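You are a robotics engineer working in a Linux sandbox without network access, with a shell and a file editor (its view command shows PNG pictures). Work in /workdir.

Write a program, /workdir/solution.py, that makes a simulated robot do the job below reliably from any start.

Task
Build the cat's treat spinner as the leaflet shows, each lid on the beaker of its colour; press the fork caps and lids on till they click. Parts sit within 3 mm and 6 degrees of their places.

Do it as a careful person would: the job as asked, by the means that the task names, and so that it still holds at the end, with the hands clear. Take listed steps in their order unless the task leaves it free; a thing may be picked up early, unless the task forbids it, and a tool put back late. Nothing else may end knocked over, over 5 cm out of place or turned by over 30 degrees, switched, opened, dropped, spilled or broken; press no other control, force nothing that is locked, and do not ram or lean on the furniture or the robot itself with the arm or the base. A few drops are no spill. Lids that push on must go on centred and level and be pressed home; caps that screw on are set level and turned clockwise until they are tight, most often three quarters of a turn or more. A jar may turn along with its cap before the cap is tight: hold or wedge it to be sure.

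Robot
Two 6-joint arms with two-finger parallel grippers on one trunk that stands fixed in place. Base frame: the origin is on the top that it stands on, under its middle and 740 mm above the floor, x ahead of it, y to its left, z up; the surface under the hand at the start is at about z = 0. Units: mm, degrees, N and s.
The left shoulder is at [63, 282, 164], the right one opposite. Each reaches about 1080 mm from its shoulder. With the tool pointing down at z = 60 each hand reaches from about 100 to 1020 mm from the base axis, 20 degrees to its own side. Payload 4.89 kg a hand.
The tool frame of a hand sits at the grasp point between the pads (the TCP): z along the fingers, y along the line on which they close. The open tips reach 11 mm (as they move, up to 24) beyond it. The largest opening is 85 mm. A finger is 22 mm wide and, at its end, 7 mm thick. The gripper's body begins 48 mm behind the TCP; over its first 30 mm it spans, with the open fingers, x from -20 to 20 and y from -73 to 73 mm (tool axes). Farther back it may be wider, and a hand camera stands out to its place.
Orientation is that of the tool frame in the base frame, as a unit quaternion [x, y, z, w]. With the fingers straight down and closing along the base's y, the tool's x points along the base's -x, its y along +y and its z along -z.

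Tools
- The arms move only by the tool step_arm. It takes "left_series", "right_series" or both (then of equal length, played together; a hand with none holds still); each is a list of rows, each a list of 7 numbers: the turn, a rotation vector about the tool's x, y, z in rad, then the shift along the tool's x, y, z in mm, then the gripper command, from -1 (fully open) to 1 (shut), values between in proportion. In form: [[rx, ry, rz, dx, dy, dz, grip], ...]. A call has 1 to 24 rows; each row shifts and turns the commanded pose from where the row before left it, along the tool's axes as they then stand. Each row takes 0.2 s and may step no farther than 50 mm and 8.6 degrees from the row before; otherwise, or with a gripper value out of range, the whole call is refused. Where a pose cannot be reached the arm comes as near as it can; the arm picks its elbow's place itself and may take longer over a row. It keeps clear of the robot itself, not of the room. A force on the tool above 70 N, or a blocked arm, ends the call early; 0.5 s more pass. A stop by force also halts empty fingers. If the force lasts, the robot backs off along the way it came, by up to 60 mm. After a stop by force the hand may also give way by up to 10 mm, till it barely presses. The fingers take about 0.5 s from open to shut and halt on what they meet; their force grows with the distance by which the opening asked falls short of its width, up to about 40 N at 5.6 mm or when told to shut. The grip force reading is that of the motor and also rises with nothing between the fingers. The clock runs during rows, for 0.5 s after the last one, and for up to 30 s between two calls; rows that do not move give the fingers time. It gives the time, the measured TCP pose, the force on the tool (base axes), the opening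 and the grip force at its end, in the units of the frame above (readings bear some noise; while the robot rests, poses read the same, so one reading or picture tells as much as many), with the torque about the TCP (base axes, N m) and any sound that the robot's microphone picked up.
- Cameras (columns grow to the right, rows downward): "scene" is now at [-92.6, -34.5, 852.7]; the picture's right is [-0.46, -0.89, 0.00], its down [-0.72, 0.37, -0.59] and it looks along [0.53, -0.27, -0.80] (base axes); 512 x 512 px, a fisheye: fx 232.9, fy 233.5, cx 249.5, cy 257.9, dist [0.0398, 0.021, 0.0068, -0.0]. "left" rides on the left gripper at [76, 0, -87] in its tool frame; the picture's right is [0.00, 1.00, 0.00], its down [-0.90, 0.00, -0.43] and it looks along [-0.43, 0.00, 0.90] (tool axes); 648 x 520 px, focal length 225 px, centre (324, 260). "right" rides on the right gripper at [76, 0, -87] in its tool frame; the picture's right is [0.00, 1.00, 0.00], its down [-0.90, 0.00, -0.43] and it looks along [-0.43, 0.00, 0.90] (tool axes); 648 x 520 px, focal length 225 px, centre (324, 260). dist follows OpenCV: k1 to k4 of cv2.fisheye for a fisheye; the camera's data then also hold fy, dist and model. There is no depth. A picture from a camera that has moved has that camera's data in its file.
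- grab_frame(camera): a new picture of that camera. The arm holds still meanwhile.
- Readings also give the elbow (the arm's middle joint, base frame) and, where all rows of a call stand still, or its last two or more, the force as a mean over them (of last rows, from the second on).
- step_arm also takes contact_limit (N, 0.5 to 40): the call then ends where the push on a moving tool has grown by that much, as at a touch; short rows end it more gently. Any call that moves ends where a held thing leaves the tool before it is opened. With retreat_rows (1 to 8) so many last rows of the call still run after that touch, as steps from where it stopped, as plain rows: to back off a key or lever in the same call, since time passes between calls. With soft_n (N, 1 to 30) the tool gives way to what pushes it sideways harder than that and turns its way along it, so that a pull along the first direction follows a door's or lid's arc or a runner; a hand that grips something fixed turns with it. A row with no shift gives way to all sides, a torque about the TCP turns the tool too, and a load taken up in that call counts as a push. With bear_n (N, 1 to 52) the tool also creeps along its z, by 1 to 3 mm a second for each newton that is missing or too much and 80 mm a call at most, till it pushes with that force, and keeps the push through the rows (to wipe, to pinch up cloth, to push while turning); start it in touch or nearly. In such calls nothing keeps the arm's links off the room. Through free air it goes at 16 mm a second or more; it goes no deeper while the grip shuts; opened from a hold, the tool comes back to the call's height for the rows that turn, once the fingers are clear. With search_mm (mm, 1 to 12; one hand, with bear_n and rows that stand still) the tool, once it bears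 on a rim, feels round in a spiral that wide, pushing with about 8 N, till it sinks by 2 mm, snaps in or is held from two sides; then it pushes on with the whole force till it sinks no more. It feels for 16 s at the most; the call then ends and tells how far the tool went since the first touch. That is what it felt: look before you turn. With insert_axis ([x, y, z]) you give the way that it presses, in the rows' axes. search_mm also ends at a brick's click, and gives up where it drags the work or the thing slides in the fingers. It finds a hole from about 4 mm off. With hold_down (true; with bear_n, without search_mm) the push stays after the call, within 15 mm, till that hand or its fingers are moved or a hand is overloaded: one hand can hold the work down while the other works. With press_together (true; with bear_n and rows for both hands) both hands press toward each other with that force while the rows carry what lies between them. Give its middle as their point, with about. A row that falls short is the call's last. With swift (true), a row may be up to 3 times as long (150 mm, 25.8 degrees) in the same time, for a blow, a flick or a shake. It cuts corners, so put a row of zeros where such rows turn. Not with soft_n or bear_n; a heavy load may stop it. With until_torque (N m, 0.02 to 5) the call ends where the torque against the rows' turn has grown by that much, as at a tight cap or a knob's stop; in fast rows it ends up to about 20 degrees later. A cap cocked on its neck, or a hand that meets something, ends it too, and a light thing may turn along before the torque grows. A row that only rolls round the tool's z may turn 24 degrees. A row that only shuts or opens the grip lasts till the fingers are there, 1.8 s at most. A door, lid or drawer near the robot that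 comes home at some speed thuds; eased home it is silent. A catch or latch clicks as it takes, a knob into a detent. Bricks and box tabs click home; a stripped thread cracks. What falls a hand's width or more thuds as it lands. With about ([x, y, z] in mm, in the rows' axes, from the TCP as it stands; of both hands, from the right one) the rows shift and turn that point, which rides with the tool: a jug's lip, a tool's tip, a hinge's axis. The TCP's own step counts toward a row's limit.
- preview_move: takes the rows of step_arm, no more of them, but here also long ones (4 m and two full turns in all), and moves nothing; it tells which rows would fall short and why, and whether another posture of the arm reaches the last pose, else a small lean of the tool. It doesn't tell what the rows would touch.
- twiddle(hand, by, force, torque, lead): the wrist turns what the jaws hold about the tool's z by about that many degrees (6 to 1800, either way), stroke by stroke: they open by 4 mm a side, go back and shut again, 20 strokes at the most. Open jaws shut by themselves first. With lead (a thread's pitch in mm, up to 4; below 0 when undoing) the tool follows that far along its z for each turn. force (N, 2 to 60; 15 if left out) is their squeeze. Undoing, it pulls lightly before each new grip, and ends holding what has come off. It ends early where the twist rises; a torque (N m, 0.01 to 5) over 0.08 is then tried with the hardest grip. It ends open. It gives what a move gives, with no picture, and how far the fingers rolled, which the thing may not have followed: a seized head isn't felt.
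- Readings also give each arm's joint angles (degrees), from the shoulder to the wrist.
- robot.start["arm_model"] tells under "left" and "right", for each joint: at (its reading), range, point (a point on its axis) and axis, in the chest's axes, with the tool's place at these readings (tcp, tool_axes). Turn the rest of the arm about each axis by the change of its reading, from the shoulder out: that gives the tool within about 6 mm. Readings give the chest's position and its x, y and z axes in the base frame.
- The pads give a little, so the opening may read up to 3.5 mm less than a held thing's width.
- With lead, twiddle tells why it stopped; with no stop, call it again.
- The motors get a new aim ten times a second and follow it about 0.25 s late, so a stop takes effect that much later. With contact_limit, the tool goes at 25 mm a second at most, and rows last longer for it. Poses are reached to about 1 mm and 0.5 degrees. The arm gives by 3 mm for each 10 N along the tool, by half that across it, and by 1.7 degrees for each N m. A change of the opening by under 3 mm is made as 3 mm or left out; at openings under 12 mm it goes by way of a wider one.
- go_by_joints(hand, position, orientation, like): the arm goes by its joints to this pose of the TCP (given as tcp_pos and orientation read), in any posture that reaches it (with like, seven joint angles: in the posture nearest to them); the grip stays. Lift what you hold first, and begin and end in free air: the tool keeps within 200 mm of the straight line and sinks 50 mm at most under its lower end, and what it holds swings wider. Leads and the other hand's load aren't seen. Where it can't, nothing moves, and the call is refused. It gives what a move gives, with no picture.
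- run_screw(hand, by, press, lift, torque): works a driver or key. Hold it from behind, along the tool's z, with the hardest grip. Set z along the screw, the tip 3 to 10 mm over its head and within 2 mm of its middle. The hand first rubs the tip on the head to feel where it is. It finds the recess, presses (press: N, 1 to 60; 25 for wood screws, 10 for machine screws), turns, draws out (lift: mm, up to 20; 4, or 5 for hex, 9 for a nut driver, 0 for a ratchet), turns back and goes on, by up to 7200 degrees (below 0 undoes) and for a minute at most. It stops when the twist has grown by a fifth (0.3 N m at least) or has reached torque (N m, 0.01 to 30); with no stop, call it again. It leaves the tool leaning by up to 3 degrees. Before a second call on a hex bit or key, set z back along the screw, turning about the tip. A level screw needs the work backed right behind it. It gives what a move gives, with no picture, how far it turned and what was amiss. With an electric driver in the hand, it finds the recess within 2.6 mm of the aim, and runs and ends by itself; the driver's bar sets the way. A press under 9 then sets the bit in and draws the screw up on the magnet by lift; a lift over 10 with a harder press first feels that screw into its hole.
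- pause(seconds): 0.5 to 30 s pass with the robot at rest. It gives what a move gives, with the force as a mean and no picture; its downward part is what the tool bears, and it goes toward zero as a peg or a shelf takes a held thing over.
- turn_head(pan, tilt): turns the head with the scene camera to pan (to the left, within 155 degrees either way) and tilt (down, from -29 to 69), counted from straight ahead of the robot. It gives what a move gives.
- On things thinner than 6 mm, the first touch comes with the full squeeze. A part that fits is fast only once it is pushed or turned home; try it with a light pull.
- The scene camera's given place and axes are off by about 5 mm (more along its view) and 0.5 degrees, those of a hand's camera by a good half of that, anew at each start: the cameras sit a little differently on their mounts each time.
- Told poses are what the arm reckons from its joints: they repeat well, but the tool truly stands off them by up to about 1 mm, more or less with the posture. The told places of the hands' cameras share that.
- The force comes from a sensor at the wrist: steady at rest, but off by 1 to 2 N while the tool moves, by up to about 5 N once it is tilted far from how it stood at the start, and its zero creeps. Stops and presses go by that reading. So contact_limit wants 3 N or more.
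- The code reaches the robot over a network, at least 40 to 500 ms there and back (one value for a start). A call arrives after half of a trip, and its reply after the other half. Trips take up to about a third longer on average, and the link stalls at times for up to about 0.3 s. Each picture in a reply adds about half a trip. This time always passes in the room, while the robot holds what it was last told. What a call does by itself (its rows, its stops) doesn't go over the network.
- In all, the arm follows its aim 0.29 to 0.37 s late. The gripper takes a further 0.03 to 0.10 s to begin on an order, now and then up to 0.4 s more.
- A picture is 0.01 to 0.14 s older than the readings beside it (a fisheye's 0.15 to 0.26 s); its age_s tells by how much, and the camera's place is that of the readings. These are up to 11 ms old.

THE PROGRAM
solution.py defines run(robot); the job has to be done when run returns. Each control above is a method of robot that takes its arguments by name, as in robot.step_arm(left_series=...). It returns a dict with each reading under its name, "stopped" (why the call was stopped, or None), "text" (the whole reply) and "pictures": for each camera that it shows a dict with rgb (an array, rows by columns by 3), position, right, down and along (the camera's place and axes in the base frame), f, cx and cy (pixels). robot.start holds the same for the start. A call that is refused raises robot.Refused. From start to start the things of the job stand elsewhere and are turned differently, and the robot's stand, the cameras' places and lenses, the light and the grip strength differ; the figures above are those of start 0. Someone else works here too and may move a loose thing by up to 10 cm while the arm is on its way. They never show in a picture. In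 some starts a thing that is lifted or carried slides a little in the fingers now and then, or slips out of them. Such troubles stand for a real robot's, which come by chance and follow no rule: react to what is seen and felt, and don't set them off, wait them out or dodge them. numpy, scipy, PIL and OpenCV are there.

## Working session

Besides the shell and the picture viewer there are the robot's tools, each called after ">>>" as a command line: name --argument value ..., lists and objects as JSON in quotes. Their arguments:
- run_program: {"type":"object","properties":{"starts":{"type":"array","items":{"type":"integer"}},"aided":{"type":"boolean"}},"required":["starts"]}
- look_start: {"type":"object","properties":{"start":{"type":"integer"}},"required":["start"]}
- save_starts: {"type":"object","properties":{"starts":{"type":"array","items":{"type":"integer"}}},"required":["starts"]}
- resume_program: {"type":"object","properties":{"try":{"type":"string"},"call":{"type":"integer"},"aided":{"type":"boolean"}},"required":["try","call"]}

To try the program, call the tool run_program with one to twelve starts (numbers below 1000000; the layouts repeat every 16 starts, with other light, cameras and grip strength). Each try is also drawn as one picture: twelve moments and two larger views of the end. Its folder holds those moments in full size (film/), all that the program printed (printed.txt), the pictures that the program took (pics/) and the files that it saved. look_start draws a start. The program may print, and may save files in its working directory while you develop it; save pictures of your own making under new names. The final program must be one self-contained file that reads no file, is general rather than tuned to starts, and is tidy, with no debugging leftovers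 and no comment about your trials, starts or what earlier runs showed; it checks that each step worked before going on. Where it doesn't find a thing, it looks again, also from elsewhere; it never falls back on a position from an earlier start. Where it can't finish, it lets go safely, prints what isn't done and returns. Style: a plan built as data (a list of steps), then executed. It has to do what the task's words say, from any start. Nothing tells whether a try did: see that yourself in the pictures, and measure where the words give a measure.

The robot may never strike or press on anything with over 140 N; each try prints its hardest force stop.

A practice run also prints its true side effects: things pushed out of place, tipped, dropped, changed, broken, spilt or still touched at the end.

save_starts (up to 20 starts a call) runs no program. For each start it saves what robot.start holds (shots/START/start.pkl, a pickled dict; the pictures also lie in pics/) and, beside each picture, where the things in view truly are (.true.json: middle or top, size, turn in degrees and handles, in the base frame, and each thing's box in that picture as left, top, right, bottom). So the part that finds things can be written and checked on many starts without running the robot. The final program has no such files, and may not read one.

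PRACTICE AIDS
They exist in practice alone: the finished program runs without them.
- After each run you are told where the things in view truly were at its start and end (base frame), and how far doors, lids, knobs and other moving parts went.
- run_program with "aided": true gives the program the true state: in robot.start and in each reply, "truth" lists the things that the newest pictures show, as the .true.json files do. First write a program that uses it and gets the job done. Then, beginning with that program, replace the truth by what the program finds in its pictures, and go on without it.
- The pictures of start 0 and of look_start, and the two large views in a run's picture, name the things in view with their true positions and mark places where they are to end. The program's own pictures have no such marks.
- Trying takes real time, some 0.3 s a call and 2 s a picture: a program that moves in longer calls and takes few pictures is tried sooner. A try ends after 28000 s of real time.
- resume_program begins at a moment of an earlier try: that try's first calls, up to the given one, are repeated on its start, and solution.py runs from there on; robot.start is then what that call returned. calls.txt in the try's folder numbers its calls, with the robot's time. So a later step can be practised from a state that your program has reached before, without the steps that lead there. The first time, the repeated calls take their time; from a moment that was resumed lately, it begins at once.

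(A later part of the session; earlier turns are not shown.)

```bash
cd /workdir && cat dev/src/46_world.py && cat dev/src/60_planner.py
```

```text
# ---------------------------------------------------------------- what stands where

TABLE_LENGTH, TABLE_DEPTH, LEFT_WALL_GAP = 1400.0, 850.0, 170.0
SURE, LIKELY, GONE, FAINT_OUTLINE = 0.62, 0.45, 0.3, 0.15
NEARLY_FLAT, IN_SEAT = np.array([20, 20, 1.0, 0.15, 0.15, 20]), np.array([0.6, 0.6, 8, 2, 2, 2])


def tilt_of(pose):
    return angle_between(pose[:3, 2], UP)


def levelled(pose):
    return flat(pose[0, 3], pose[1, 3], yaw_of(pose))


class World:
    """The table and the things on it, as far as the pictures have shown them."""

    def __init__(self):
        self.things = make_things()
        self.base = self.things[0]
        self.mounts = {hand: np.eye(4) for hand in HANDS}
        self.far, self.left, self.measured = 2000.0, 2000.0, False

    def known(self, *skip):
        return [t for t in self.things if t.pose is not None and t not in skip]

    def lost(self):
        return [t for t in self.things if t.pose is None and t.seat is None]

    def loose(self):
        return [t for t in self.known() if t.seat is None]

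    def missing(self, name):
        """The name of what is not at hand to build in such a part, if anything."""
        at_hand = [thing.name for thing in self.loose()]
        return next((wanted for wanted in ("base", name) if wanted not in at_hand), None)

    def built_in(self):
        return [t for t in self.things if t.seat is not None]

    def part_in(self, seat):
        return next((t for t in self.things if t.seat is seat), None)

    def group(self, thing):
        """The thing with all that moves with it."""
        return [thing] + (self.built_in() if thing is self.base else [])

    def put(self, thing, pose):
        thing.pose = pose
        for part in self.group(thing)[1:]:
            part.pose = None if pose is None else pose @ part.seat

    def lose(self, thing):
        thing.near = thing.middle
        self.put(thing, None)

    def blocks(self, *skip):
        walls = [Block(shift(x=self.far + 100), np.array([100, 3000, 3000]), 0.0),
                 Block(shift(y=self.left + LEFT_WALL_GAP + 100), np.array([3000, 100, 3000]), 0.0)]
        return walls + [block for thing in self.known(*skip) for block in thing.blocks()]

    def bounds(self):
        return np.array([self.far - TABLE_DEPTH, self.left - TABLE_LENGTH]), np.array([self.far, self.left])

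    def measure_table(self, views):
        """Find the table's far and left edges, beyond which the walls stand."""
        along, across = np.arange(450.0, 1100, 4), np.arange(0.0, 1, 0.01)
        strips = [np.dstack(np.broadcast_arrays(along[:, None], 1000 * across - 550, 0)),
                  np.dstack(np.broadcast_arrays(450 * across + 130, along[:, None], 0))]
        edges = []
        for points in strips:
            pixels = [view.project(points) for view in views]
            seen = [view.sees(p) for view, p in zip(views, pixels)]
            wood = sum(s * (1 - v.paint("bare", p)) for v, p, s in zip(views, pixels, seen))
            share = np.percentile(wood / np.maximum(sum(seen), 1), 75, axis=1)
            edges.append(along[np.cumsum(share - 0.5).argmax()])
        (self.far, self.left), self.measured = edges, True
        for view in views:
            view.keep_to_table(*self.bounds())

    def search(self, views, middle=None, span=None, passes=((SURE, False), (LIKELY, True))):
        """Look for the lost things: on the whole table, or within a span of a place. Each pass
        tells the evidence needed and whether things may rest in unusual ways."""
        low, high = self.bounds()
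        if middle is not None:
            low, high = np.maximum(low, middle[:2] - span), np.minimum(high, middle[:2] + span)
        if (high - low).min() < 4 * CELL:
            return
        votes = Votes(views, low, high)
        for needed, anyhow in passes:
            for name in dict.fromkeys(t.name for t in self.lost()):
                lost = [t for t in self.lost() if t.name == name]
                for pose in self._candidates(votes, lost[0], len(lost), anyhow):
                    if lost and self._confirm(views, lost[0], pose, needed):
                        lost.pop(0)

    def _probes(self, thing):
        if thing is not self.base:
            return thing.shape.probes()
        parts = self.built_in()
        probes = [(paint, apply(part.seat, points), weight / len(parts))
                  for part in parts for paint, points, weight in part.shape.probes()]
        if not any(part.kind == "upright" for part in parts):
            for spots, weight in (([(3, 8), (-3, 8), (3, -8), (-3, -8)], 1.0),
                                  ([(20, 0), (-20, 0), (0, 26), (0, -26)], -1.0)):
                points = [(x + dx, SOCKETS_Y + dy, BASE_TOP) for x in SOCKETS_X for dx, dy in spots]
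                probes.append(("hole", np.array(points), weight))
        return probes

    def _candidates(self, votes, thing, count, anyhow):
        """Fitted poses that the thing may have, the best first: standing on the table as usual,
        or resting anyhow on the table or the base."""
        shape, probes, guesses = thing.shape, self._probes(thing), []
        count += 5 if thing is self.base else 1  # The row of sockets also fits when turned or shifted.
        grids = votes.grids({paint for paint, _, _ in probes}, self.known(self.base))
        rests = shape.rests if anyhow else shape.rests[:1]
        supports = [0.0, BASE_TOP - 3] if len(rests) > 1 and self.base.pose is not None else [0.0]
        for support, rest in itertools.product(supports, rests):
            poses = [shape.resting(turn("z", yaw) @ rest, support=support) for yaw in shape.yaws]
            guesses += votes.guesses(grids, probes, poses)[:count]
        guesses = sorted(guesses, key=lambda guess: -guess.score)[:3 * count if anyhow else count]
        found = [self._try(votes.views, thing, guess.pose) for guess in guesses]
        self.put(thing, None)
        return [pose for _, pose in sorted(found, key=lambda entry: -entry[0])]

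    def _try(self, views, thing, pose):
        """Fit the thing from a guessed pose, and turned from it; the best evidence and its pose."""
        usual = tilt_of(pose) < 1 and abs(pose[2, 3]) < 1
        spins = [0] if thing.shape.radius > 100 else [0, 45, -45, 90] if usual else [0, 180]
        best, mounts = (0.0, pose), dict(self.mounts)
        for spin in spins:
            middle = apply(best[1], thing.shape.middle)
            self.put(thing, shift(*middle) @ turn("z", spin) @ shift(*-middle) @ best[1])
            group, scene = self.group(thing), self.known()
            body = Body(group, shift(*middle), ON_TABLE)
            fit(views, [body], scene, (8, 5, 3), calibrate=thing is self.base)
            if not usual and evidence(views, group, scene)[0] > 0.2:
                self.fit_freely(views, thing)
                self._slide_along(views, thing)
            merit = evidence(views, group, scene)[0] + 0.1 * usual
            self.mounts.update(mounts)
            best = max(best, (merit, thing.pose), key=lambda entry: entry[0])
            if not 0.3 < best[0] < 0.85:
                break
        return best

    def _slide_along(self, views, thing):
        """Where a thing fits only in part, try whether it lies farther along its length."""
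        def merit(pose):
            thing.pose = pose
            return evidence(views, [thing], self.known())[0]

        start, length = thing.pose, np.eye(3)[np.ptp(thing.shape.corners, axis=0).argmax()]
        if 0.3 < merit(start) < 0.7 and thing.shape.radius > 40:
            thing.pose = max((start @ shift(*(along * length)) for along in range(-56, 57, 4)), key=merit)
            self.fit_freely(views, thing)

    def fit_freely(self, views, thing):
        """Fit a thing that may lie or lean anyhow; lay it flat where it is nearly so."""
        fit(views, [loose(thing, ANYHOW)], self.known(), (7, 5, 3, 2))
        up = thing.pose[2, :3]
        axis = np.eye(3)[np.abs(up).argmax()] * np.sign(up[np.abs(up).argmax()])
        if thing.kind in ROUND and abs(up[2]) < 0.7:
            axis = unit(up * (1, 1, 0))
        lean = np.cross(thing.pose[:3, :3] @ axis, UP)
        laid = thing.shape.resting(twist(np.r_[0, 0, 0, np.degrees(lean)]) @ thing.pose, *thing.middle[:2])
        if angle_between(up, axis) < 4 and abs((laid - thing.pose)[2, 3]) < 4:
            thing.pose = laid
            fit(views, [loose(thing)], self.known(), (3, 2))

    def _can_rest(self, thing):
        """Whether a thing takes no other's place, and lies flat on the table or leans on something."""
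        blocks, points = self.blocks(thing), apply(thing.pose, thing.shape.outline())
        up, lowest = np.abs(thing.pose[2, :3]), points[:, 2].min()
        level = up.max() > 0.99 or thing.kind in ROUND and up[2] < 0.3
        leans = any(block_distance(points, block).min() < 6 for block in blocks)
        return (all(block_distance(thing.middle, block) > 2 for block in blocks)
                and lowest > -6 and (leans or level and lowest < 6))

    def _confirm(self, views, thing, pose, needed):
        self.put(thing, pose)
        if thing is self.base:
            fit(views, [Body(self.group(thing), shift(*thing.middle), ON_TABLE)], self.known(),
                calibrate=not self.built_in())
        merit, count = evidence(views, self.group(thing), self.known())
        merit += FAINT_OUTLINE * (thing.kind == "leaflet")
        if not (merit > needed and count > 20 and (thing.kind not in PARTS or self._can_rest(thing))):
            self.put(thing, None)
            return False
        if len(thing.shape.marks):
            gain = mark_contrast(views, thing, thing.overturned) - mark_contrast(views, thing, thing.pose)
            thing.pose = thing.overturned if gain > 0.1 else thing.pose
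        return True

    def calibrate(self, views):
        """Fit the cameras' mounts and all loose things together."""
        things = [t for t in self.known() if t.kind != "leaflet" and t.seat is None]
        fit(views, [loose(t) for t in things], self.known(), (4, 3, 2, 2), calibrate=True)

    def track(self, views, thing):
        """Fit a thing anew. False, leaving it as it was, if the last view does not show it there."""
        before, group, slack = thing.pose, self.group(thing), ON_TABLE
        if thing is self.base:
            self.put(thing, levelled(before))
            slack = NEARLY_FLAT
        elif thing.kind == "lid" and tilt_of(before) < 5:
            slack = ON_TABLE * (1, 1, 1, 1, 1, 0)
        fit(views, [Body(group, shift(*thing.middle), slack)], self.known(), (9, 5, 3, 2))
        merit, count = evidence(views[-1:], group, self.known())
        there = merit > LIKELY and count > 12
        if not there:
            self.put(thing, before)
        return there

    def missed(self, views, *skip):
        """The loose things near the camera which these pictures should show but do not."""
        gone = []
        for thing in self.loose():
            near = [view for view in views if np.linalg.norm(thing.middle - view.pose[:3, 3]) < 400
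                    and view.sees(view.project(thing.middle[None]))[0]]
            if near and thing not in skip and thing.kind != "leaflet":
                merit, count = evidence(near, self.group(thing), self.known())
                if merit < GONE and count > 30 and not self.track(near, thing):
                    gone.append(thing)
        return gone

    def sits(self, views, thing):
        """Whether the pictures show a built-in part in its seat."""
        self.track(views, self.base)
        seat = thing.pose = self.base.pose @ thing.seat
        fit(views, [Body([thing], shift(*thing.middle), IN_SEAT)], self.known(), (8, 5, 3, 2))
        off, merit = untwist(inverse(seat) @ thing.pose), evidence(views, [thing], self.known())[0]
        thing.pose = seat
        return (merit > GONE and off[2] < 4 and np.linalg.norm(off[:2]) < 3
                and np.linalg.norm(off[3:5]) < min(6, 180 / thing.shape.radius))

    def unseat(self, views, thing):
        """Count a part as loose again, and find how it lies askew on its seat."""
        seat, thing.seat, fits = thing.pose, None, []
        for x, y in ((0, 0), (4, 0), (-4, 0), (0, 4), (0, -4)):
            thing.pose = seat @ shift(x, y, 4)
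            self.fit_freely(views, thing)
            fits.append((evidence(views, [thing], self.known())[0], thing.pose))
        merit, thing.pose = max(fits, key=lambda entry: entry[0])
        if merit < GONE:
            self.lose(thing)

    def crowding(self, thing, within=45):
        """The loose parts near a thing, the nearest first."""
        outlines = {other: apply(other.pose, other.shape.outline())
                    for other in self.loose() if other is not thing and other.kind in PARTS}
        gaps = {other: min(block_distance(points, block).min() for block in thing.blocks())
                for other, points in outlines.items()}
        return sorted((other for other in gaps if gaps[other] < within), key=gaps.get)

    def leaning_on(self, thing):
        """The loose parts that rest on this one."""
        return [other for other in self.crowding(thing, 5) if np.abs(other.pose[2, :3]).max() < 0.998]
# ---------------------------------------------------------------- choosing grasps and places

Hold = namedtuple("Hold", "point yaw width cost seats")
Grasp = namedtuple("Grasp", "pose width cost seats stands")
Move = namedtuple("Move", "cost hand thing grasp width park goal")
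Put = namedtuple("Put", "cost goal park")
Failure = namedtuple("Failure", "hand tool park")

# Where the pads may take each kind of part; with some holds it can only be set down elsewhere.
HOLDS = dict(
    trough=[Hold((x, 0, 17), 0, 50, abs(x) / 25, True) for x in range(-80, 81, 20)],
    upright=[Hold((0, 0, z), yaw, width, abs(z - 100) / 40 + yaw / 90, z == 100)
             for z in (100, 56, 14) for yaw, width in ((0, 30), (90, 18))],
    beaker=[Hold((0, 0, z), yaw, 50, (70 - z) / 40 + (yaw > 0), (z, yaw) == (70, 0))
            for z, step in ((70, 30), (28, 15), (14, 15)) for yaw in range(0, 180, step)],
    cap=[Hold((0, 0, 10), 0, 36.8, 0, True), Hold((0, 0, 10), 90, 24, 1, False)],
    lid=[Hold((0, 0, 10), 0, 56.8, 0, True)])
LOWEST_TIPS = dict(trough=11.0, upright=3.0, beaker=3.0, cap=3.5, lid=3.5)
# The tips press nearly shut, so that they cannot wedge in the dish on top of a lid.
PRESS_OPENING, PRESS_HEIGHT = 12.0, dict(cap=17.0, lid=11.0)
BITE, PLAY, MOST_TILT, MOST_SEATING_TILT = 12.0, 14.0, 62.0, 45.0
FAR_LOOKS, NEAR_LOOK, LIFT, HOVER, DRAW_BACK = (130.0, 75.0), 45.0, 14.0, 55.0, shift(z=-60)
SWITCH_COST, FAILURE_COST = 0.4, 2.0
# Where an idle hand may wait: the arm's turn toward the middle, the hand's reach and its height.
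PARKS = [(0, 360, 400), (-25, 360, 400), (-50, 360, 400), (25, 360, 400), (0, 230, 580), (30, 230, 580),
         (-90, 360, 400)]


def first_of(moves):
    return next(filter(None, moves), None)


def raised(tool, width, floor):
    """The tool pose, raised where that is needed to keep the finger tips above a floor."""
    corners = [(x, y, tip_reach(width)) for x, y in oblong(PAD_WIDTH, width + 2 * TIP_THICKNESS)]
    return shift(z=max(floor - apply(tool, corners)[:, 2].min(), 0)) @ tool


def rest_for(shape, tool):
    """How a part so held can be set down with a steep hand: standing, or else on its side."""
    over = twist(np.r_[0, 0, 0, 90 * unit(tool[:3, 1] * (1, 1, 0))])
    return shape.resting(next((rest for rest in (np.eye(4), over) if steep(rest @ tool)), inverse(over)))


def clears_table(tool, width):
    balls = hand_balls(width + PLAY)
    return (apply(tool, balls[:, :3])[:, 2] - balls[:, 3]).min() > 1


@functools.cache
def grasps_of(kind, shape):
    """Tool poses in the part's frame with which it can be set down again, the handiest first."""
    grasps = []
    for hold, tilt in itertools.product(HOLDS[kind], range(-150, 151, 15)):
        tool = tool_pose(*hold.point, hold.yaw, tilt) @ shift(z=BITE - tip_reach(hold.width))
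        rest, stands = rest_for(shape, tool), abs(tilt) <= MOST_TILT
        tool = raised(rest @ tool, hold.width, LOWEST_TIPS[kind] if stands else 3.0)
        cost = hold.cost + (abs(tilt) / 15) ** 1.3 * (1.3 if tilt > 0 else 0.9)
        if clears_table(tool, hold.width):
            seats = hold.seats and abs(tilt) <= MOST_SEATING_TILT
            grasps.append(Grasp(inverse(rest) @ tool, hold.width, cost, seats, stands))
    return sorted(grasps, key=lambda grasp: grasp.cost)


def spins_of(thing):
    """The turns about its axis that leave a part as it was."""
    return [turn("z", yaw) for yaw in range(0, 360, 15 if thing.kind == "lid" else 180)]


def steep(tool):
    """Whether the fingers point down well enough and close nearly level."""
    return angle_between(tool[:3, 2], -UP) <= MOST_TILT and abs(tool[2, 1]) < 0.2


def park_pose(hand, park):
    pan, reach, height = park
    x, y, z = apply(flat(*SHOULDER[:2], pan), (reach, WRIST_SIDEWAYS, height)) * MIRROR[hand]
    return tool_pose(x, y, z, pan * MIRROR[hand][1])


class Planner:
    """Picks the hand, the grasp and the other arm's place for each move of a part."""

    def __init__(self, world, rig):
        self.world, self.rig, self.failures, self.busy = world, rig, [], None
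        self.parked = {hand: PARKS[0] for hand in HANDS}
        self.later_pans = {hand: (-np.inf, np.inf) for hand in HANDS}

    def space(self, hand, opening, other_pose=None, skip=(), load=None):
        other = [] if other_pose is None else arm_capsules(OTHER[hand], other_pose, FULL_OPENING)
        capsules = MAST + [(a, b, radius + margin) for (a, b, radius), margin in zip(other, ARM_MARGINS)]
        return Space(hand, self.rig.pose(hand), opening, self.world.blocks(*skip), capsules, load)

    def parks(self, hand):
        """The places where an idle arm can wait, the handiest first."""
        poses = [park_pose(hand, park) for park in PARKS]
        free = self.space(hand, FULL_OPENING).room(poses) >= AMPLE_ROOM
        pan = np.degrees(joints_for(hand, [self.rig.pose(hand)])[0, 0])
        return (list(itertools.compress(PARKS, free & self._stay_open(hand, poses)))
                or list(itertools.compress(PARKS, free)) or [(pan, 230, 580)])

    def foresee(self, shape, seat):
        """Note how far the arms can turn away from the base once a part stands in this seat."""
        pose = self.world.base.pose @ seat
        blocks = [block._replace(pose=pose @ block.pose) for block in shape.blocks]
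        self.later_pans = {hand: free_pans(hand, tool_pose(*pose[:2, 3], 200), blocks) for hand in HANDS}

    def _stay_open(self, hand, tools):
        joints, (low, high) = joints_for(hand, tools), self.later_pans[hand]
        return np.isfinite(joints).all(1) & (low < joints[:, 0]) & (joints[:, 0] < high)

    def cut_off(self, thing):
        """Whether the part that is built in next will keep the arms from turning to a loose part."""
        if not np.isfinite(list(self.later_pans.values())).any():
            return False
        tools = np.array([shift(z=LIFT) @ thing.pose @ spin @ grasp.pose for spin in spins_of(thing)
                          for grasp in grasps_of(thing.kind, thing.shape) if grasp.cost < 3])
        fitting = {hand: self.space(hand, FULL_OPENING, skip=self.world.known()).room(tools) >= AMPLE_ROOM
                   for hand in HANDS}
        return (np.any(list(fitting.values()))
                and not any((fitting[hand] & self._stay_open(hand, tools)).any() for hand in HANDS))

    def hemming(self):
        """The loose parts that keep an arm from turning on its foot."""
        return [thing for thing in self.world.loose() if thing.kind in PARTS and np.isfinite(
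            [free_pans(hand, self.rig.pose(hand), thing.blocks()) for hand in HANDS]).any()]

    def roomiest(self, hand, opening, ways, skip=()):
        """Of some ways, each a list of tool poses: the best one's cost, its index and the other
        arm's place."""
        ways, best = np.array(ways), (np.inf, None, None)
        rolls = np.nan_to_num(np.abs(joints_for(hand, ways[:, 0])[:, 5]))
        failed = [self._failed_parks(hand, way[0]) for way in ways]
        alone = self.space(hand, opening, skip=skip).room(ways[:, 0]) >= LEAST_ROOM
        parks, present = self.parks(OTHER[hand]) if alone.any() else [], self.parked[OTHER[hand]]
        for park in sorted(parks, key=lambda park: park != present):
            handicaps = (0.2 * rolls + SWITCH_COST * (park != present)
                         + [FAILURE_COST * (len(tried) + tried.count(park)) for tried in failed])
            hopeful = np.flatnonzero(alone & (handicaps < best[0] - 0.5))
            if not len(hopeful):
                continue
            space = self.space(hand, opening, park_pose(OTHER[hand], park), skip)
            room = space.room(ways[hopeful].reshape(-1, 4, 4)).reshape(len(hopeful), -1).min(1)
            costs = np.where(room < LEAST_ROOM, np.inf, np.maximum(AMPLE_ROOM - room, 0))
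            costs += handicaps[hopeful]
            if costs.min() < best[0]:
                best = (costs.min(), hopeful[costs.argmin()], park)
        return best

    def _failed_parks(self, hand, tool):
        """The other arm's place in each failure that the hand has had with about this pose."""
        return [failure.park for failure in self.failures
                if failure.hand == hand and np.abs(untwist(inverse(failure.tool) @ tool)).max() < 12]

    def pick(self, hand, thing, grasp):
        """The best way to take a thing with this grasp, as a move without a goal; or None."""
        tools = [thing.pose @ spin @ grasp.pose for spin in spins_of(thing)]
        tools = np.array([raised(tool, grasp.width, 3.0) for tool in tools if steep(tool)])
        if len(tools):
            space = self.space(hand, grasp.width + PLAY, skip=[thing])
            tools = tools[space.room(shift(z=LIFT) @ tools) >= LEAST_ROOM]
        for extra, far in enumerate(FAR_LOOKS if len(tools) else ()):
            ways = [[tool @ shift(z=-back) for back in (0, 12, *np.linspace(25, far, 4))] for tool in tools]
            cost, index, park = self.roomiest(hand, grasp.width + PLAY, ways)
            if index is not None:
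                cost += 3 * extra + SWITCH_COST * (hand != self.busy)
                return Move(cost, hand, thing, inverse(thing.pose) @ tools[index], grasp.width, park, None)
        return None

    def put(self, move, goals):
        """The best of these poses for the part, given how it is held; its cost is infinite if the
        hand cannot bring it to any."""
        goals = [goal for goal in goals if steep(goal @ move.grasp)]
        if not goals:
            return Put(np.inf, None, None)
        tools = [raised(goal @ move.grasp, move.width, 3.0) for goal in goals]
        ways = [[shift(z=rise) @ tool for rise in (0, 25, HOVER + 20)] + [tool @ DRAW_BACK] for tool in tools]
        cost, index, park = self.roomiest(move.hand, move.width + PLAY, ways, skip=[move.thing])
        return Put(cost, None if index is None else goals[index], park)

    def seats(self, thing, grasp, seat):
        """The poses in which a part so held fills its seat, with the fingers across the row."""
        seats = [seat @ spin for spin in spins_of(thing)]
        if thing.kind == "lid":
            seats = [pose for pose in seats if abs((pose @ grasp)[0, 1]) < 0.13]
        return [self.world.base.pose @ pose for pose in seats]

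    def direct(self, thing, seat, ceiling=np.inf):
        """The best move that takes a thing straight to its seat; or None."""
        best = None
        for grasp, hand in itertools.product(grasps_of(thing.kind, thing.shape), HANDS):
            move = grasp.seats and grasp.cost < ceiling and self.pick(hand, thing, grasp)
            if move and grasp.cost + move.cost < ceiling:
                cost = grasp.cost + move.cost + self.put(move, self.seats(thing, move.grasp, seat)).cost
                if cost < ceiling:
                    best, ceiling = move._replace(cost=cost), cost
        return best

    def press(self, thing):
        """The best way to set the finger tips on top of a built-in part, as a move; or None."""
        moves = []
        for hand, tilt in itertools.product(HANDS, (0, -15, 15, -30, 30)):
            corner = (np.sign(tilt) * PAD_WIDTH / 2, 0, tip_reach(PRESS_OPENING))
            tool = tool_pose(0, 0, PRESS_HEIGHT[thing.kind], 0, tilt) @ inverse(shift(*corner))
            move = Move(0, hand, thing, tool, PRESS_OPENING, None, None)
            put = self.put(move, self.seats(thing, tool, thing.seat))
            cost = put.cost + abs(tilt) / 4 + (hand != self.busy)
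            moves += [move._replace(cost=cost, park=put.park, goal=put.goal)] if np.isfinite(cost) else []
        return min(moves, key=lambda move: move.cost, default=None)

    def free_spots(self, thing):
        """Places on the table that are well clear of all else, the handiest first."""
        low, high = self.world.bounds()
        spots = np.array([(x, y, 10) for x in np.arange(low[0] + 90, high[0] - 90, 30)
                          for y in np.arange(low[1] + 90, high[1] - 90, 30)])
        gap = np.min([block_distance(spots, b) for b in self.world.blocks(thing)], axis=0)
        gap -= np.linalg.norm(thing.shape.corners[:, :2], axis=1).max()
        reach = np.sort([shoulder_distance(hand, spots) for hand in HANDS], 0)
        from_mast = np.linalg.norm(spots[:, :2], axis=1)
        cost = (ramp(gap, 75, 25) * 3 + ramp(reach[0], 360, 230) * 3 + ramp(reach[1], 650, 900) * 2
                + ramp(from_mast, 300, 150) * 3 + np.linalg.norm(spots - thing.middle, axis=1) / 300)
        chosen, free = [], (gap > 25) & (reach[0] > 245) & (from_mast > 180)
        tools = [shift(*spot) @ DOWN for spot in spots]
        free &= np.any([self._stay_open(hand, tools) for hand in HANDS], axis=0)
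        for failure in self.failures:
            cost += 2 * FAILURE_COST * (np.linalg.norm(spots[:, :2] - failure.tool[:2, 3], axis=1) < 50)
        for spot in spots[free][np.argsort(cost[free])]:
            if len(chosen) < 6 and all(np.linalg.norm(spot - other) > 70 for other in chosen):
                chosen.append(spot)
        return chosen

    def picks(self, thing, standing):
        """Moves that take a thing so that it can be set down standing, or only on its side."""
        for grasp, hand in itertools.product(grasps_of(thing.kind, thing.shape), HANDS):
            move = grasp.stands == standing and self.pick(hand, thing, grasp)
            if move:
                yield move._replace(cost=move.cost + grasp.cost)

    def relay(self, thing, seat=None):
        """A move that sets a thing down in a free place, standing or else on its side; or None."""
        for standing, count in ((True, 8), (False, 3)):
            moves = sorted(itertools.islice(self.picks(thing, standing), count), key=lambda move: move.cost)
            if relay := first_of(self.set_down(move, seat) for move in moves):
                return relay
        return None

    def make_room(self, things, seat=None):
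        """A move that takes one of these parts to a handier place, or else one that is in their way."""
        others = [other for thing in things for other in self.world.leaning_on(thing)]
        others += self.hemming() if things else []
        others += [other for thing in things for other in self.world.crowding(thing)]
        return first_of(self.relay(thing, seat if thing in things else None) for thing in things + others
                        if not self.world.leaning_on(thing))

    def set_down(self, move, seat=None):
        """The move with a free place on the table as its goal, from which the part can be brought
        on toward a seat; or None."""
        rest = rest_for(move.thing.shape, move.grasp)
        for spot in self.free_spots(move.thing):
            goals = [flat(*spot[:2], yaw) @ rest for yaw in range(0, 360, 30)]
            for _ in range(2):
                goal = self.put(move, goals).goal
                if goal is None:
                    break
                if self._leads_on(move.thing, goal, seat):
                    return move._replace(goal=goal)
                goals = [other for other in goals if abs((other @ inverse(goal))[0, 0]) < 0.8]
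        return None

    def _leads_on(self, thing, pose, seat):
        before, thing.pose = thing.pose, pose
        if seat is None:
            good = not self.cut_off(thing)
        else:
            good = self.direct(thing, seat) if tilt_of(pose) < 1 else first_of(self.picks(thing, True))
        thing.pose = before
        return bool(good)

    def viewpoints(self, hand, place, load=None, skip=()):
        """Tool poses from which a hand's camera sees a place from near by and from several sides."""
        height = 30 if load is None else 70
        tools = np.array([tool_pose(*place[:2], height, yaw, pitch) @ shift(aside, 0, -back)
                          for yaw in range(0, 360, 30)
                          for pitch, aside, back in ((0, 60, 190), (-25, 0, 220), (20, 0, 220))])
        space = self.space(hand, FULL_OPENING, park_pose(OTHER[hand], self.parked[OTHER[hand]]), skip, load)
        tools = tools[space.room(tools) >= AMPLE_ROOM]
        sides = unit(apply(tools, CAMERA_MOUNT[:3, 3]) - place)[:, :2]
        chosen, gaps = [], np.linalg.norm(sides, axis=1)
        while len(chosen) < 4 and (gaps > 0.25).any():
            chosen.append(gaps.argmax())
            gaps = np.minimum(gaps + (len(chosen) == 1), np.linalg.norm(sides - sides[chosen[-1]], axis=1))
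        return sorted(tools[chosen], key=lambda tool: joints_for(hand, [tool])[0, 5])
```

```bash
cd /workdir && cat dev/src/70_builder.py && cat dev/src/80_plan.py
```

```text
# ---------------------------------------------------------------- doing the job

# Survey poses of the left hand as x, y, z, yaw and pitch; the right hand's are mirrored.
HIGH_VIEWS = [(480, 286, 330, 0, -10), (300, 286, 330, 0, -25), (280, 60, 330, 0, -20),
              (480, 20, 330, 0, -10)]
ROLLED_VIEWS = [(290, 70, 250, 75, 0), (290, 40, 250, -90, 0), (250, 20, 250, -165, 0)]
MORE_VIEWS = [(560, 430, 330, 0, -10), (260, 680, 330, 40, -20), (330, 470, 330, 0, -25),
              (60, 130, 330, -60, -10), (-20, 150, 330, -90, 10)]
JUST_TAKEN, IN_HAND = np.array([2, 0.4, 0, 0, 0, 0.1]), np.array([0.12, 0.12, 2, 0.05, 0.3, 0.05])
SIDEWAYS = np.array([0.7, 0.7, 0, 0, 0, 0])
# How a load may slip between the pads, and how much better that must fit a picture to be believed.
Slip = namedtuple("Slip", "slack reaches gain")
SINKING = Slip(np.array([0, 0, 8, 0, 0, 0.0]), (14, 7, 4), -0.05)
ROLLING = Slip(np.array([0, 0, 0, 0, 0, 12.0]), (18, 10, 5, 3), 0.04)
SLIDING = Slip(np.array([8, 0, 0, 0, 0, 0.0]), (14, 7, 4), 0.25)
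TIPPING = Slip(np.array([3, 0, 3, 0, 10, 0.0]), (14, 7, 4), 0.3)
SLIPS = dict(trough=[SINKING, SLIDING, TIPPING], upright=[SINKING, SLIDING, TIPPING],
             beaker=[SINKING, ROLLING, SLIDING, TIPPING], cap=[SINKING], lid=[SINKING])
PERCHED, TOO_DEEP, SPARE_ROOMS = 100.0, 12.0, (0, 15, 30)
MOST_MOVES, MOST_SETBACKS = 30, 3


class Builder:
    """Finds the parts, and brings each to its seat."""

    def __init__(self, robot):
        self.rig, self.world = Rig(robot), World()
        self.planner = Planner(self.world, self.rig)
        self.held = None  # The move whose part is in the fingers.
        self.clicked = False  # Whether the last part clicked while it was being pushed.

    # ------------------------------------------------------------ moving

    def load(self, hand):
        """What the hand carries, as balls in the tool frame, and the things that they stand for."""
        if not self.held or self.held.hand != hand:
            return None, []
        points = apply(inverse(self.held.grasp), self.held.thing.shape.outline())
        return np.c_[points, np.ones(len(points))], [self.held.thing]

    def space(self, hand):
        load, skip = self.load(hand)
        opening = self.held.width if skip else self.rig.opening[hand]
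        return self.planner.space(hand, opening, self.rig.pose(OTHER[hand]), skip, load)

    def feel(self, hand, way, **options):
        """Move through some poses, minding the load; True if nothing stopped the hand."""
        arrived = self.rig.follow(hand, way, **options)
        if self.held and self.held.hand == hand:
            self.mind_load()
        return arrived

    def mind_load(self):
        hand, thing = self.held.hand, self.held.thing
        thing.pose = self.rig.pose(hand) @ inverse(self.held.grasp)
        if self.rig.width(hand) < self.held.width - 6 or "left the tool" in str(self.rig.reply["stopped"]):
            self.open_fingers()
            self.world.lose(thing)
            raise Dropped(f"the {thing.name} is not in the fingers")

    def open_fingers(self):
        self.rig.grip(self.held.hand, self.held.width + PLAY)
        self.held = None

    def move(self, hand, way, **options):
        if not self.feel(hand, way, **options):
            raise Trouble(f"the {hand} arm did not get to {way[-1][:3, 3].round()}")

    def travel(self, hand, goal):
        """Go to a pose by a clear way; where the robot stops short, by one with more room."""
        for spare in SPARE_ROOMS:
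            legs = self.space(hand).route(self.rig.asked[hand], goal, spare)
            if legs is None:
                break
            if all(self.advance(hand, leg) for leg in legs):
                return
        raise NoWay(f"the {hand} arm has no way to {goal[:3, 3].round()}")

    def advance(self, hand, leg):
        """Go along one leg of a way. False if the arm is stopped; it then backs off as it came."""
        way = [self.rig.asked[hand]] + leg
        if self.feel(hand, leg):
            return True
        struck = self.rig.reply["stopped"]
        reached = np.argmin([np.linalg.norm(untwist(inverse(pose) @ self.rig.pose(hand))) for pose in way])
        self.feel(hand, way[:max(reached, 1)][:-4:-1], pace=20)
        if struck:
            raise Trouble(f"the {hand} arm met something on its way")
        return False

    def park(self, hand, park=None):
        park = park or self.planner.parks(hand)[0]
        goal = park_pose(hand, park)
        if np.abs(untwist(inverse(goal) @ self.rig.pose(hand))).max() > 5:
            self.travel(hand, goal)
        self.planner.parked[hand] = park

    def make_way(self, hand, park=None):
        """Park the other arm; the hand first draws back if it is in the way."""
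        self.planner.busy = hand
        try:
            self.park(OTHER[hand], park)
        except NoWay:
            self.park(hand)
            self.park(OTHER[hand], park)

    # ------------------------------------------------------------ looking

    def look(self, hand, resting=None):
        """A picture from the hand's camera, which also tells how its load sits in the fingers.
        A load that is not lifted yet comes with the pose in which it rested."""
        picture = self.rig.picture(hand)
        capsules = MAST + [capsule for h in HANDS for capsule in
                           arm_capsules(h, self.rig.pose(h), self.rig.width(h))[:9 if h == hand else None]]
        view = View(picture, hand, self.world.mounts, self.rig.width(hand), capsules)
        self.rig.correct(hand, view.tool)
        if self.held and self.held.hand == hand:
            self.mind_load()
            self.fit_load(view, resting)
            view.clear = view.clear_of([self.held.thing])
        if self.world.measured:
            view.keep_to_table(*self.world.bounds())
        return view

    def fit_load(self, view, resting):
        """Measure where the pads have taken the load, or how it has slipped between them since."""
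        thing, scene = self.held.thing, self.world.known()
        across = unit(np.cross(view.tool[:3, 1], UP))
        pads = frame(np.c_[across, np.cross(UP, across), UP],
                     apply(view.tool, (0, 0, tip_reach(self.held.width) - BITE / 2)))
        slips = SLIPS[thing.kind]
        if resting is not None:
            thing.pose = shift(z=(resting - thing.pose)[2, 3]) @ thing.pose
            slack = JUST_TAKEN + (0, 0, 0, 0, 0, 2 * (thing.kind == "beaker"))
            slips = [Slip(slack, (5, 3, 2, 2), -0.05), Slip(slack, (14, 7, 4, 2, 2), 0.1)]
        merit = evidence([view], [thing], scene)[0]
        for slip in slips:
            before, pivot = thing.pose, thing.pose if slip is ROLLING else pads
            fit([view], [Body([thing], pivot, slip.slack)], scene, slip.reaches)
            if resting is None:
                fit([view], [Body([thing], pads, IN_HAND)], scene, (3, 2))
            after = evidence([view], [thing], scene)[0]
            if after > max(merit + slip.gain, GONE):
                merit = after
            else:
                thing.pose = before
        self.held = self.held._replace(grasp=inverse(thing.pose) @ view.tool)

    def visit(self, hand, poses):
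        """Pictures from those of some poses that the hand can get to."""
        views = []
        if not self.load(hand)[1]:
            self.rig.opening[hand] = FULL_OPENING
        for pose in poses:
            if self.space(hand).room([pose])[0] >= LEAST_ROOM:
                with contextlib.suppress(NoWay):
                    self.travel(hand, pose)
                    views.append(self.look(hand))
        return views

    def tour(self, rows):
        """Pictures from some survey poses, by both hands."""
        views = []
        for hand in HANDS:
            self.make_way(hand)
            side = -MIRROR[hand][1]
            views += self.visit(hand, [tool_pose(*row) for row in np.multiply(rows, (1, side, 1, side, 1))])
        return views

    def survey(self):
        """Find the table and the things, and learn how the cameras sit on the hands."""
        for hand in HANDS:
            self.move(hand, [shift(z=400 - self.rig.pose(hand)[2, 3]) @ self.rig.pose(hand)])
        views = self.tour(HIGH_VIEWS)
        self.world.measure_table(views)
        self.world.search(views, passes=[(SURE, False)])
        views += self.tour(ROLLED_VIEWS)
        self.world.calibrate(views)
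        self.world.search(views)
        if self.world.lost():
            views += self.tour(MORE_VIEWS)
            self.world.search(views)
        self.world.calibrate(views)
        for thing in self.world.known():
            if tilt_of(thing.pose) > 1:
                self.world.lose(thing)
        self.find("base")

    def examine(self, place):
        """Pictures of a place from near by and from several sides."""
        hands = [self.held.hand] if self.held else HANDS
        options = [(self.planner.viewpoints(hand, place, *self.load(hand)), hand) for hand in hands]
        poses, hand = max(options, key=lambda option: (len(option[0]), option[1] == self.planner.busy))
        self.make_way(hand, self.planner.parked[OTHER[hand]])
        return self.visit(hand, poses)

    def find(self, needed):
        """Look for what is lost: near where it was, then all over the table, and that again from
        other places if it is needed now."""
        strays = [thing for thing in self.world.lost() if thing.near is not None]
        for thing in strays:
            place, thing.near = thing.near, None
            if thing.pose is None:
                views = self.examine(place)
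                self.notice(*views)
                self.world.search(views, place, 220)
        for change in (0, -50, 50):
            if self.world.missing(needed) or change == 0 and any(thing.pose is None for thing in strays):
                views = self.tour(np.add(HIGH_VIEWS + MORE_VIEWS, (0, 0, change, change, 0)))
                self.notice(*views)
                self.world.search(views)
        if self.world.missing(needed):
            raise Impasse(f"the {self.world.missing(needed)} is not to be found")

    def notice(self, *views):
        """Count as lost what these pictures no longer show in its place; True if there is any."""
        gone = self.world.missed(views, *([self.held.thing] if self.held else []))
        for thing in gone:
            self.world.lose(thing)
        return bool(gone)

    # ------------------------------------------------------------ taking and putting

    def choose(self, step):
        """The next move toward this step: its part to the seat or to a handier place. Parts that are
        in the way, or that it would cut off from the arms, first go to a free place."""
        things, best = [t for t in self.world.loose() if t.name == step.part], None
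        self.planner.foresee(things[0].shape, step.seat)
        cut_off = [t for t in self.world.loose()
                   if t.kind in PARTS and t not in things and self.planner.cut_off(t)]
        for thing in things:
            if not self.world.leaning_on(thing) and thing.pose[2, 3] < PERCHED:
                best = self.planner.direct(thing, step.seat, best.cost if best else np.inf) or best
        best = self.planner.make_room(cut_off) or best or self.planner.make_room(things, step.seat)
        if not best:
            for thing in things:
                self.world.lose(thing)
            raise Trouble(f"no grasp fits the {step.part}")
        return best

    def take(self, move):
        hand, thing = move.hand, move.thing
        self.planner.failures.append(Failure(hand, thing.pose @ move.grasp, move.park))
        self.make_way(hand, move.park)
        self.rig.opening[hand] = move.width + PLAY
        looks = [thing.pose @ move.grasp @ shift(z=-back) for back in FAR_LOOKS]
        self.travel(hand, looks[int(self.space(hand).room(looks)[0] < LEAST_ROOM)])
        for back in (NEAR_LOOK, 25):
            view = self.look(hand)
            if not self.world.track([view], thing):
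                self.world.lose(thing)
            if thing.pose is None or self.notice(view):
                raise Trouble(f"things are not as they were round the {thing.name}")
            tool = thing.pose @ move.grasp
            room = self.space(hand).room([tool @ shift(z=-gap) for gap in (0, 20, NEAR_LOOK)]).min()
            if room < 0.5 or back == NEAR_LOOK and not self.rig.reachable(hand, tool):
                raise Trouble(f"there is no room to take the {thing.name} so")
            self.move(hand, [tool @ shift(z=-back)], pace=25)
        if not self.feel(hand, [tool], pace=5, contact_limit=8):
            self.move(hand, [tool @ DRAW_BACK])
            self.world.lose(thing)
            raise Trouble(f"the fingers met something at the {thing.name}")
        if abs(self.rig.grip(hand, 0) - move.width) > 4:
            self.rig.grip(hand, move.width + PLAY)
            self.move(hand, [tool @ DRAW_BACK])
            self.world.lose(thing)
            raise Trouble(f"the fingers did not close on the {thing.name} as they should")
        self.planner.failures.pop()
        self.held = move
        self.look(hand, resting=tool @ inverse(move.grasp))
        if not self.feel(hand, [shift(z=LIFT) @ tool], pace=5, contact_limit=10):
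            self.release()
            raise Trouble(f"the {thing.name} is held fast")

    def bring(self, goals, height):
        """Carry the load to a height over the best of these poses, and return that pose."""
        put = self.planner.put(self.held, goals)
        if put.goal is None:
            raise Trouble(f"the {self.held.thing.name} cannot be brought there as it is held")
        self.planner.failures.append(Failure(self.held.hand, put.goal @ self.held.grasp, put.park))
        self.make_way(self.held.hand, put.park)
        self.travel(self.held.hand, shift(z=height) @ put.goal @ self.held.grasp)
        if not self.rig.reachable(self.held.hand, put.goal @ self.held.grasp):
            raise Trouble(f"the place for the {self.held.thing.name} is out of reach")
        self.planner.failures.pop()
        return put.goal

    def lower(self, goal, depth, force):
        """Lower the load toward a pose, at most so far past it, till it meets this force. Returns
        how far above the pose it ends."""
        hand = self.held.hand
        self.feel(hand, [shift(z=-depth) @ goal @ self.held.grasp], pace=1.6, contact_limit=force)
        return (self.held.thing.pose - goal)[2, 3]

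    def release(self):
        """Let go of the load where it is, draw back, and return a picture of it."""
        hand, tool = self.held.hand, self.rig.pose(self.held.hand)
        if np.linalg.norm((self.rig.asked[hand] - tool)[:3, 3]) > 2:
            self.rig.follow(hand, [tool], pace=4)
        self.open_fingers()
        self.move(hand, [tool @ DRAW_BACK], pace=15)
        return self.look(hand)

    def set_down(self):
        """Put the load down in a free place on the table."""
        move = self.held if self.held.goal is not None else self.planner.set_down(self.held)
        self.held = self.held._replace(goal=None)
        if move is None:
            raise Trouble(f"there is no place to set the {self.held.thing.name} down")
        goal = self.bring([move.goal], HOVER)
        if self.notice(self.look(move.hand)):
            raise Trouble("things have moved round the free place")
        self.move(move.hand, [shift(z=8) @ goal @ self.held.grasp], pace=20)
        self.lower(goal, 8, 4)
        view = self.release()
        move.thing.pose = goal
        if not self.world.track([view], move.thing):
            self.world.lose(move.thing)

    # ------------------------------------------------------------ building in

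    def aim(self, views, step, spin):
        """Where the pictures show the seat, given how the parts that take the new one stand."""
        base = self.world.base
        if not self.world.track(views, base):
            self.world.lose(base)
            raise Trouble("the base is not where it was")
        offsets = []
        for host in self.world.built_in():
            if host.kind == step.host and abs(host.seat[0, 3] - step.seat[0, 3]) < 50:
                fit(views, [Body([host], host.pose, SIDEWAYS)], self.world.known(), (4, 2.5, 2))
                offsets.append((host.pose - base.pose @ host.seat)[:3, 3])
        return shift(*np.mean(offsets or [np.zeros(3)], axis=0)) @ base.pose @ step.seat @ spin

    def line_up(self, step, spin):
        """Come down to just over the seat, looking on the way; returns the load's pose in the seat."""
        views = []
        for gap in (7, 3):
            views.append(self.look(self.held.hand))
            goal = self.aim(views, step, spin)
            self.move(self.held.hand, [shift(z=step.entry + gap) @ goal @ self.held.grasp], pace=15)
        return goal

    def push_home(self, step, goal):
        """Push the load down into its seat; where it bears on the rim, feel round for the way in."""
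        hand, thing = self.held.hand, self.held.thing
        left = self.lower(goal, TOO_DEEP + 2, 6)
        if step.push and left < step.entry - 1 and not self.rig.clicks:
            left = self.lower(goal, 3 + 0.3 * step.push - min(left, 0), step.push)
        if left > step.play and not self.rig.clicks:
            way_down = (-UP @ self.rig.pose(hand)[:3, :3]).tolist()
            self.rig.step(hand, [self.rig.asked[hand]] * 3, bear_n=max(step.push, 10), search_mm=4,
                          insert_axis=way_down)
            self.feel(hand, [self.rig.pose(hand)])
            left = (thing.pose - goal)[2, 3]
        self.clicked = self.rig.clicks > 0
        if not (self.clicked or -TOO_DEEP < left <= step.play):
            self.feel(hand, [shift(z=step.entry + 15 - left) @ self.rig.pose(hand)], pace=5, contact_limit=10)
            if left < 0:
                self.world.lose(self.world.base)
            raise Misfit(f"the {thing.name} stopped {left:+.0f} mm from the height of its seat")

    def insert(self, step):
        """Bring the load into its seat and let go of it. A load that drops over it may fall in."""
        thing = self.held.thing
        goal = self.bring(self.planner.seats(thing, self.held.grasp, step.seat), step.entry + HOVER)
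        spin = inverse(self.world.base.pose @ step.seat) @ goal
        self.rig.clicks, self.clicked = 0, False
        try:
            self.push_home(step, self.line_up(step, spin))
        except Dropped as trouble:
            print(f"{step.part}: {trouble}")
        thing.pose, thing.seat = self.world.base.pose @ step.seat @ spin, step.seat
        views = [self.release()] if self.held else []
        if not (step.clicks and self.rig.clicks):
            self.check(thing, views)

    def check(self, thing, views):
        """Make sure that a part sits in its seat; if it does not, it counts as loose again."""
        if not (views and self.world.sits(views, thing)):
            views = self.examine(thing.middle)
            if not self.world.sits(views, thing):
                self.world.unseat(views, thing)
                raise Misfit(f"the {thing.name} does not sit in its place")

    def press(self, thing):
        """Press a part in its seat with the finger tips on its top, till it clicks."""
        move = self.planner.press(thing)
        if move is None:
            raise Trouble(f"no hand can press the {thing.name}")
        hand, tool = move.hand, move.goal @ move.grasp
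        self.planner.failures.append(Failure(hand, tool, move.park))
        self.make_way(hand, move.park)
        self.rig.opening[hand] = move.width
        self.travel(hand, shift(z=30) @ tool)
        self.move(hand, [shift(z=10) @ tool], pace=8)
        for force in (25, 40):
            self.rig.follow(hand, [shift(z=-4 - 0.3 * force) @ tool], pace=1.6, contact_limit=force)
            if self.rig.clicks:
                break
        self.rig.follow(hand, [shift(z=30) @ tool], pace=12)
        if not self.rig.clicks:
            self.world.unseat(self.examine(thing.middle), thing)
            raise Misfit(f"the {thing.name} did not click")
        self.planner.failures.pop()

    def doubt_side(self, name):
        """A lid looks alike from both sides, so one that does not go on is taken to lie the other
        way up. True if the part of this name is such a lid, and on the table."""
        thing = next(thing for thing in self.world.loose() if thing.name == name)
        doubted = thing.kind == "lid" and thing.pose[2, 3] < PERCHED
        if doubted:
            thing.pose = thing.overturned
        return doubted

    def build_in(self, step):
        """Do one step of the plan, trying again after each trouble."""
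        setbacks = misfits = 0
        for _ in range(MOST_MOVES):
            try:
                if not self.world.part_in(step.seat):
                    self.find(step.part)
                    if not self.held:
                        if misfits >= MOST_SETBACKS and self.doubt_side(step.part):
                            misfits = 0
                        setbacks = 0
                        self.take(self.choose(step))
                    for_seat = self.held.goal is None and self.held.thing.name == step.part
                    if not for_seat or setbacks >= MOST_SETBACKS:
                        self.set_down()
                        continue
                    self.insert(step)
                if step.clicks and not self.clicked:
                    self.press(self.world.part_in(step.seat))
                return
            except Trouble as trouble:
                setbacks, misfits = setbacks + 1, misfits + isinstance(trouble, Misfit)
                print(f"{step.part}: {trouble}")
        raise Impasse(f"the {step.part} could not be built in")

    def let_go(self):
        """Set the load down in a free place, or else on whatever lies under it."""
        try:
            self.set_down()
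        except Trouble:
            if self.held:
                thing = self.held.thing
                self.lower(thing.shape.resting(thing.pose, *thing.middle[:2]), 8, 4)
                self.release()

    def finish(self):
        """Put down what is still held, and draw both hands clear."""
        for hand in sorted(HANDS, key=lambda hand: hand != self.planner.busy):
            try:
                if self.held:
                    self.let_go()
                self.park(hand)
            except Trouble as trouble:
                print(f"While drawing back: {trouble}")
# ---------------------------------------------------------------- the plan

Step = namedtuple("Step", "stage part seat entry play push clicks host")
BEAKERS_X = (SOCKETS_X[1:] + SOCKETS_X[:-1]) / 2

# For each part: its picture in the leaflet, its seat on the base, how far above that it begins to
# enter, how far above it the part may seem to stop, how hard it is then pushed home (N), whether
# it clicks, and the kind of part that takes it.
PLAN = (
    [Step(2, "trough", shift(0, RECESS_Y, 20), 7, 2.2, 0, False, None)]
    + [Step(3, "upright", shift(x, SOCKETS_Y, 9), 18, 5, 14, False, None) for x in SOCKETS_X]
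    + [Step(4, f"{colour} beaker", shift(x, SOCKETS_Y, 51), 19, 5, 0, False, "upright")
       for colour, x in zip(COLOURS, BEAKERS_X)]
    + [Step(5, "cap", shift(x, SOCKETS_Y, 116.5), 5.5, 2.8, 24, True, "upright") for x in SOCKETS_X]
    + [Step(6, f"{colour} lid", shift(x, SOCKETS_Y, 123), 8, 3.5, 24, True, "beaker")
       for colour, x in zip(COLOURS, BEAKERS_X)])


def in_order(steps, base_pose):
    """The leaflet's order; within a picture, parts that would hem in a shoulder come last."""
    def shoulder_gap(step):
        return min(300, *(shoulder_distance(hand, (base_pose @ step.seat)[:3, 3]) for hand in HANDS))

    return sorted(steps, key=lambda step: (step.stage, -shoulder_gap(step)))


def run(robot):
    """Look over the table, then build in the parts of the plan one by one."""
    builder, steps = Builder(robot), PLAN
    try:
        builder.survey()
        steps = in_order(steps, builder.world.base.pose)
        while steps:
            builder.build_in(steps[0])
            steps.pop(0)
    except (Trouble, Impasse, robot.Refused) as trouble:
        print(f"Stopped: {trouble}. Not built in: {', '.join(step.part for step in steps)}.")
    builder.finish()
```

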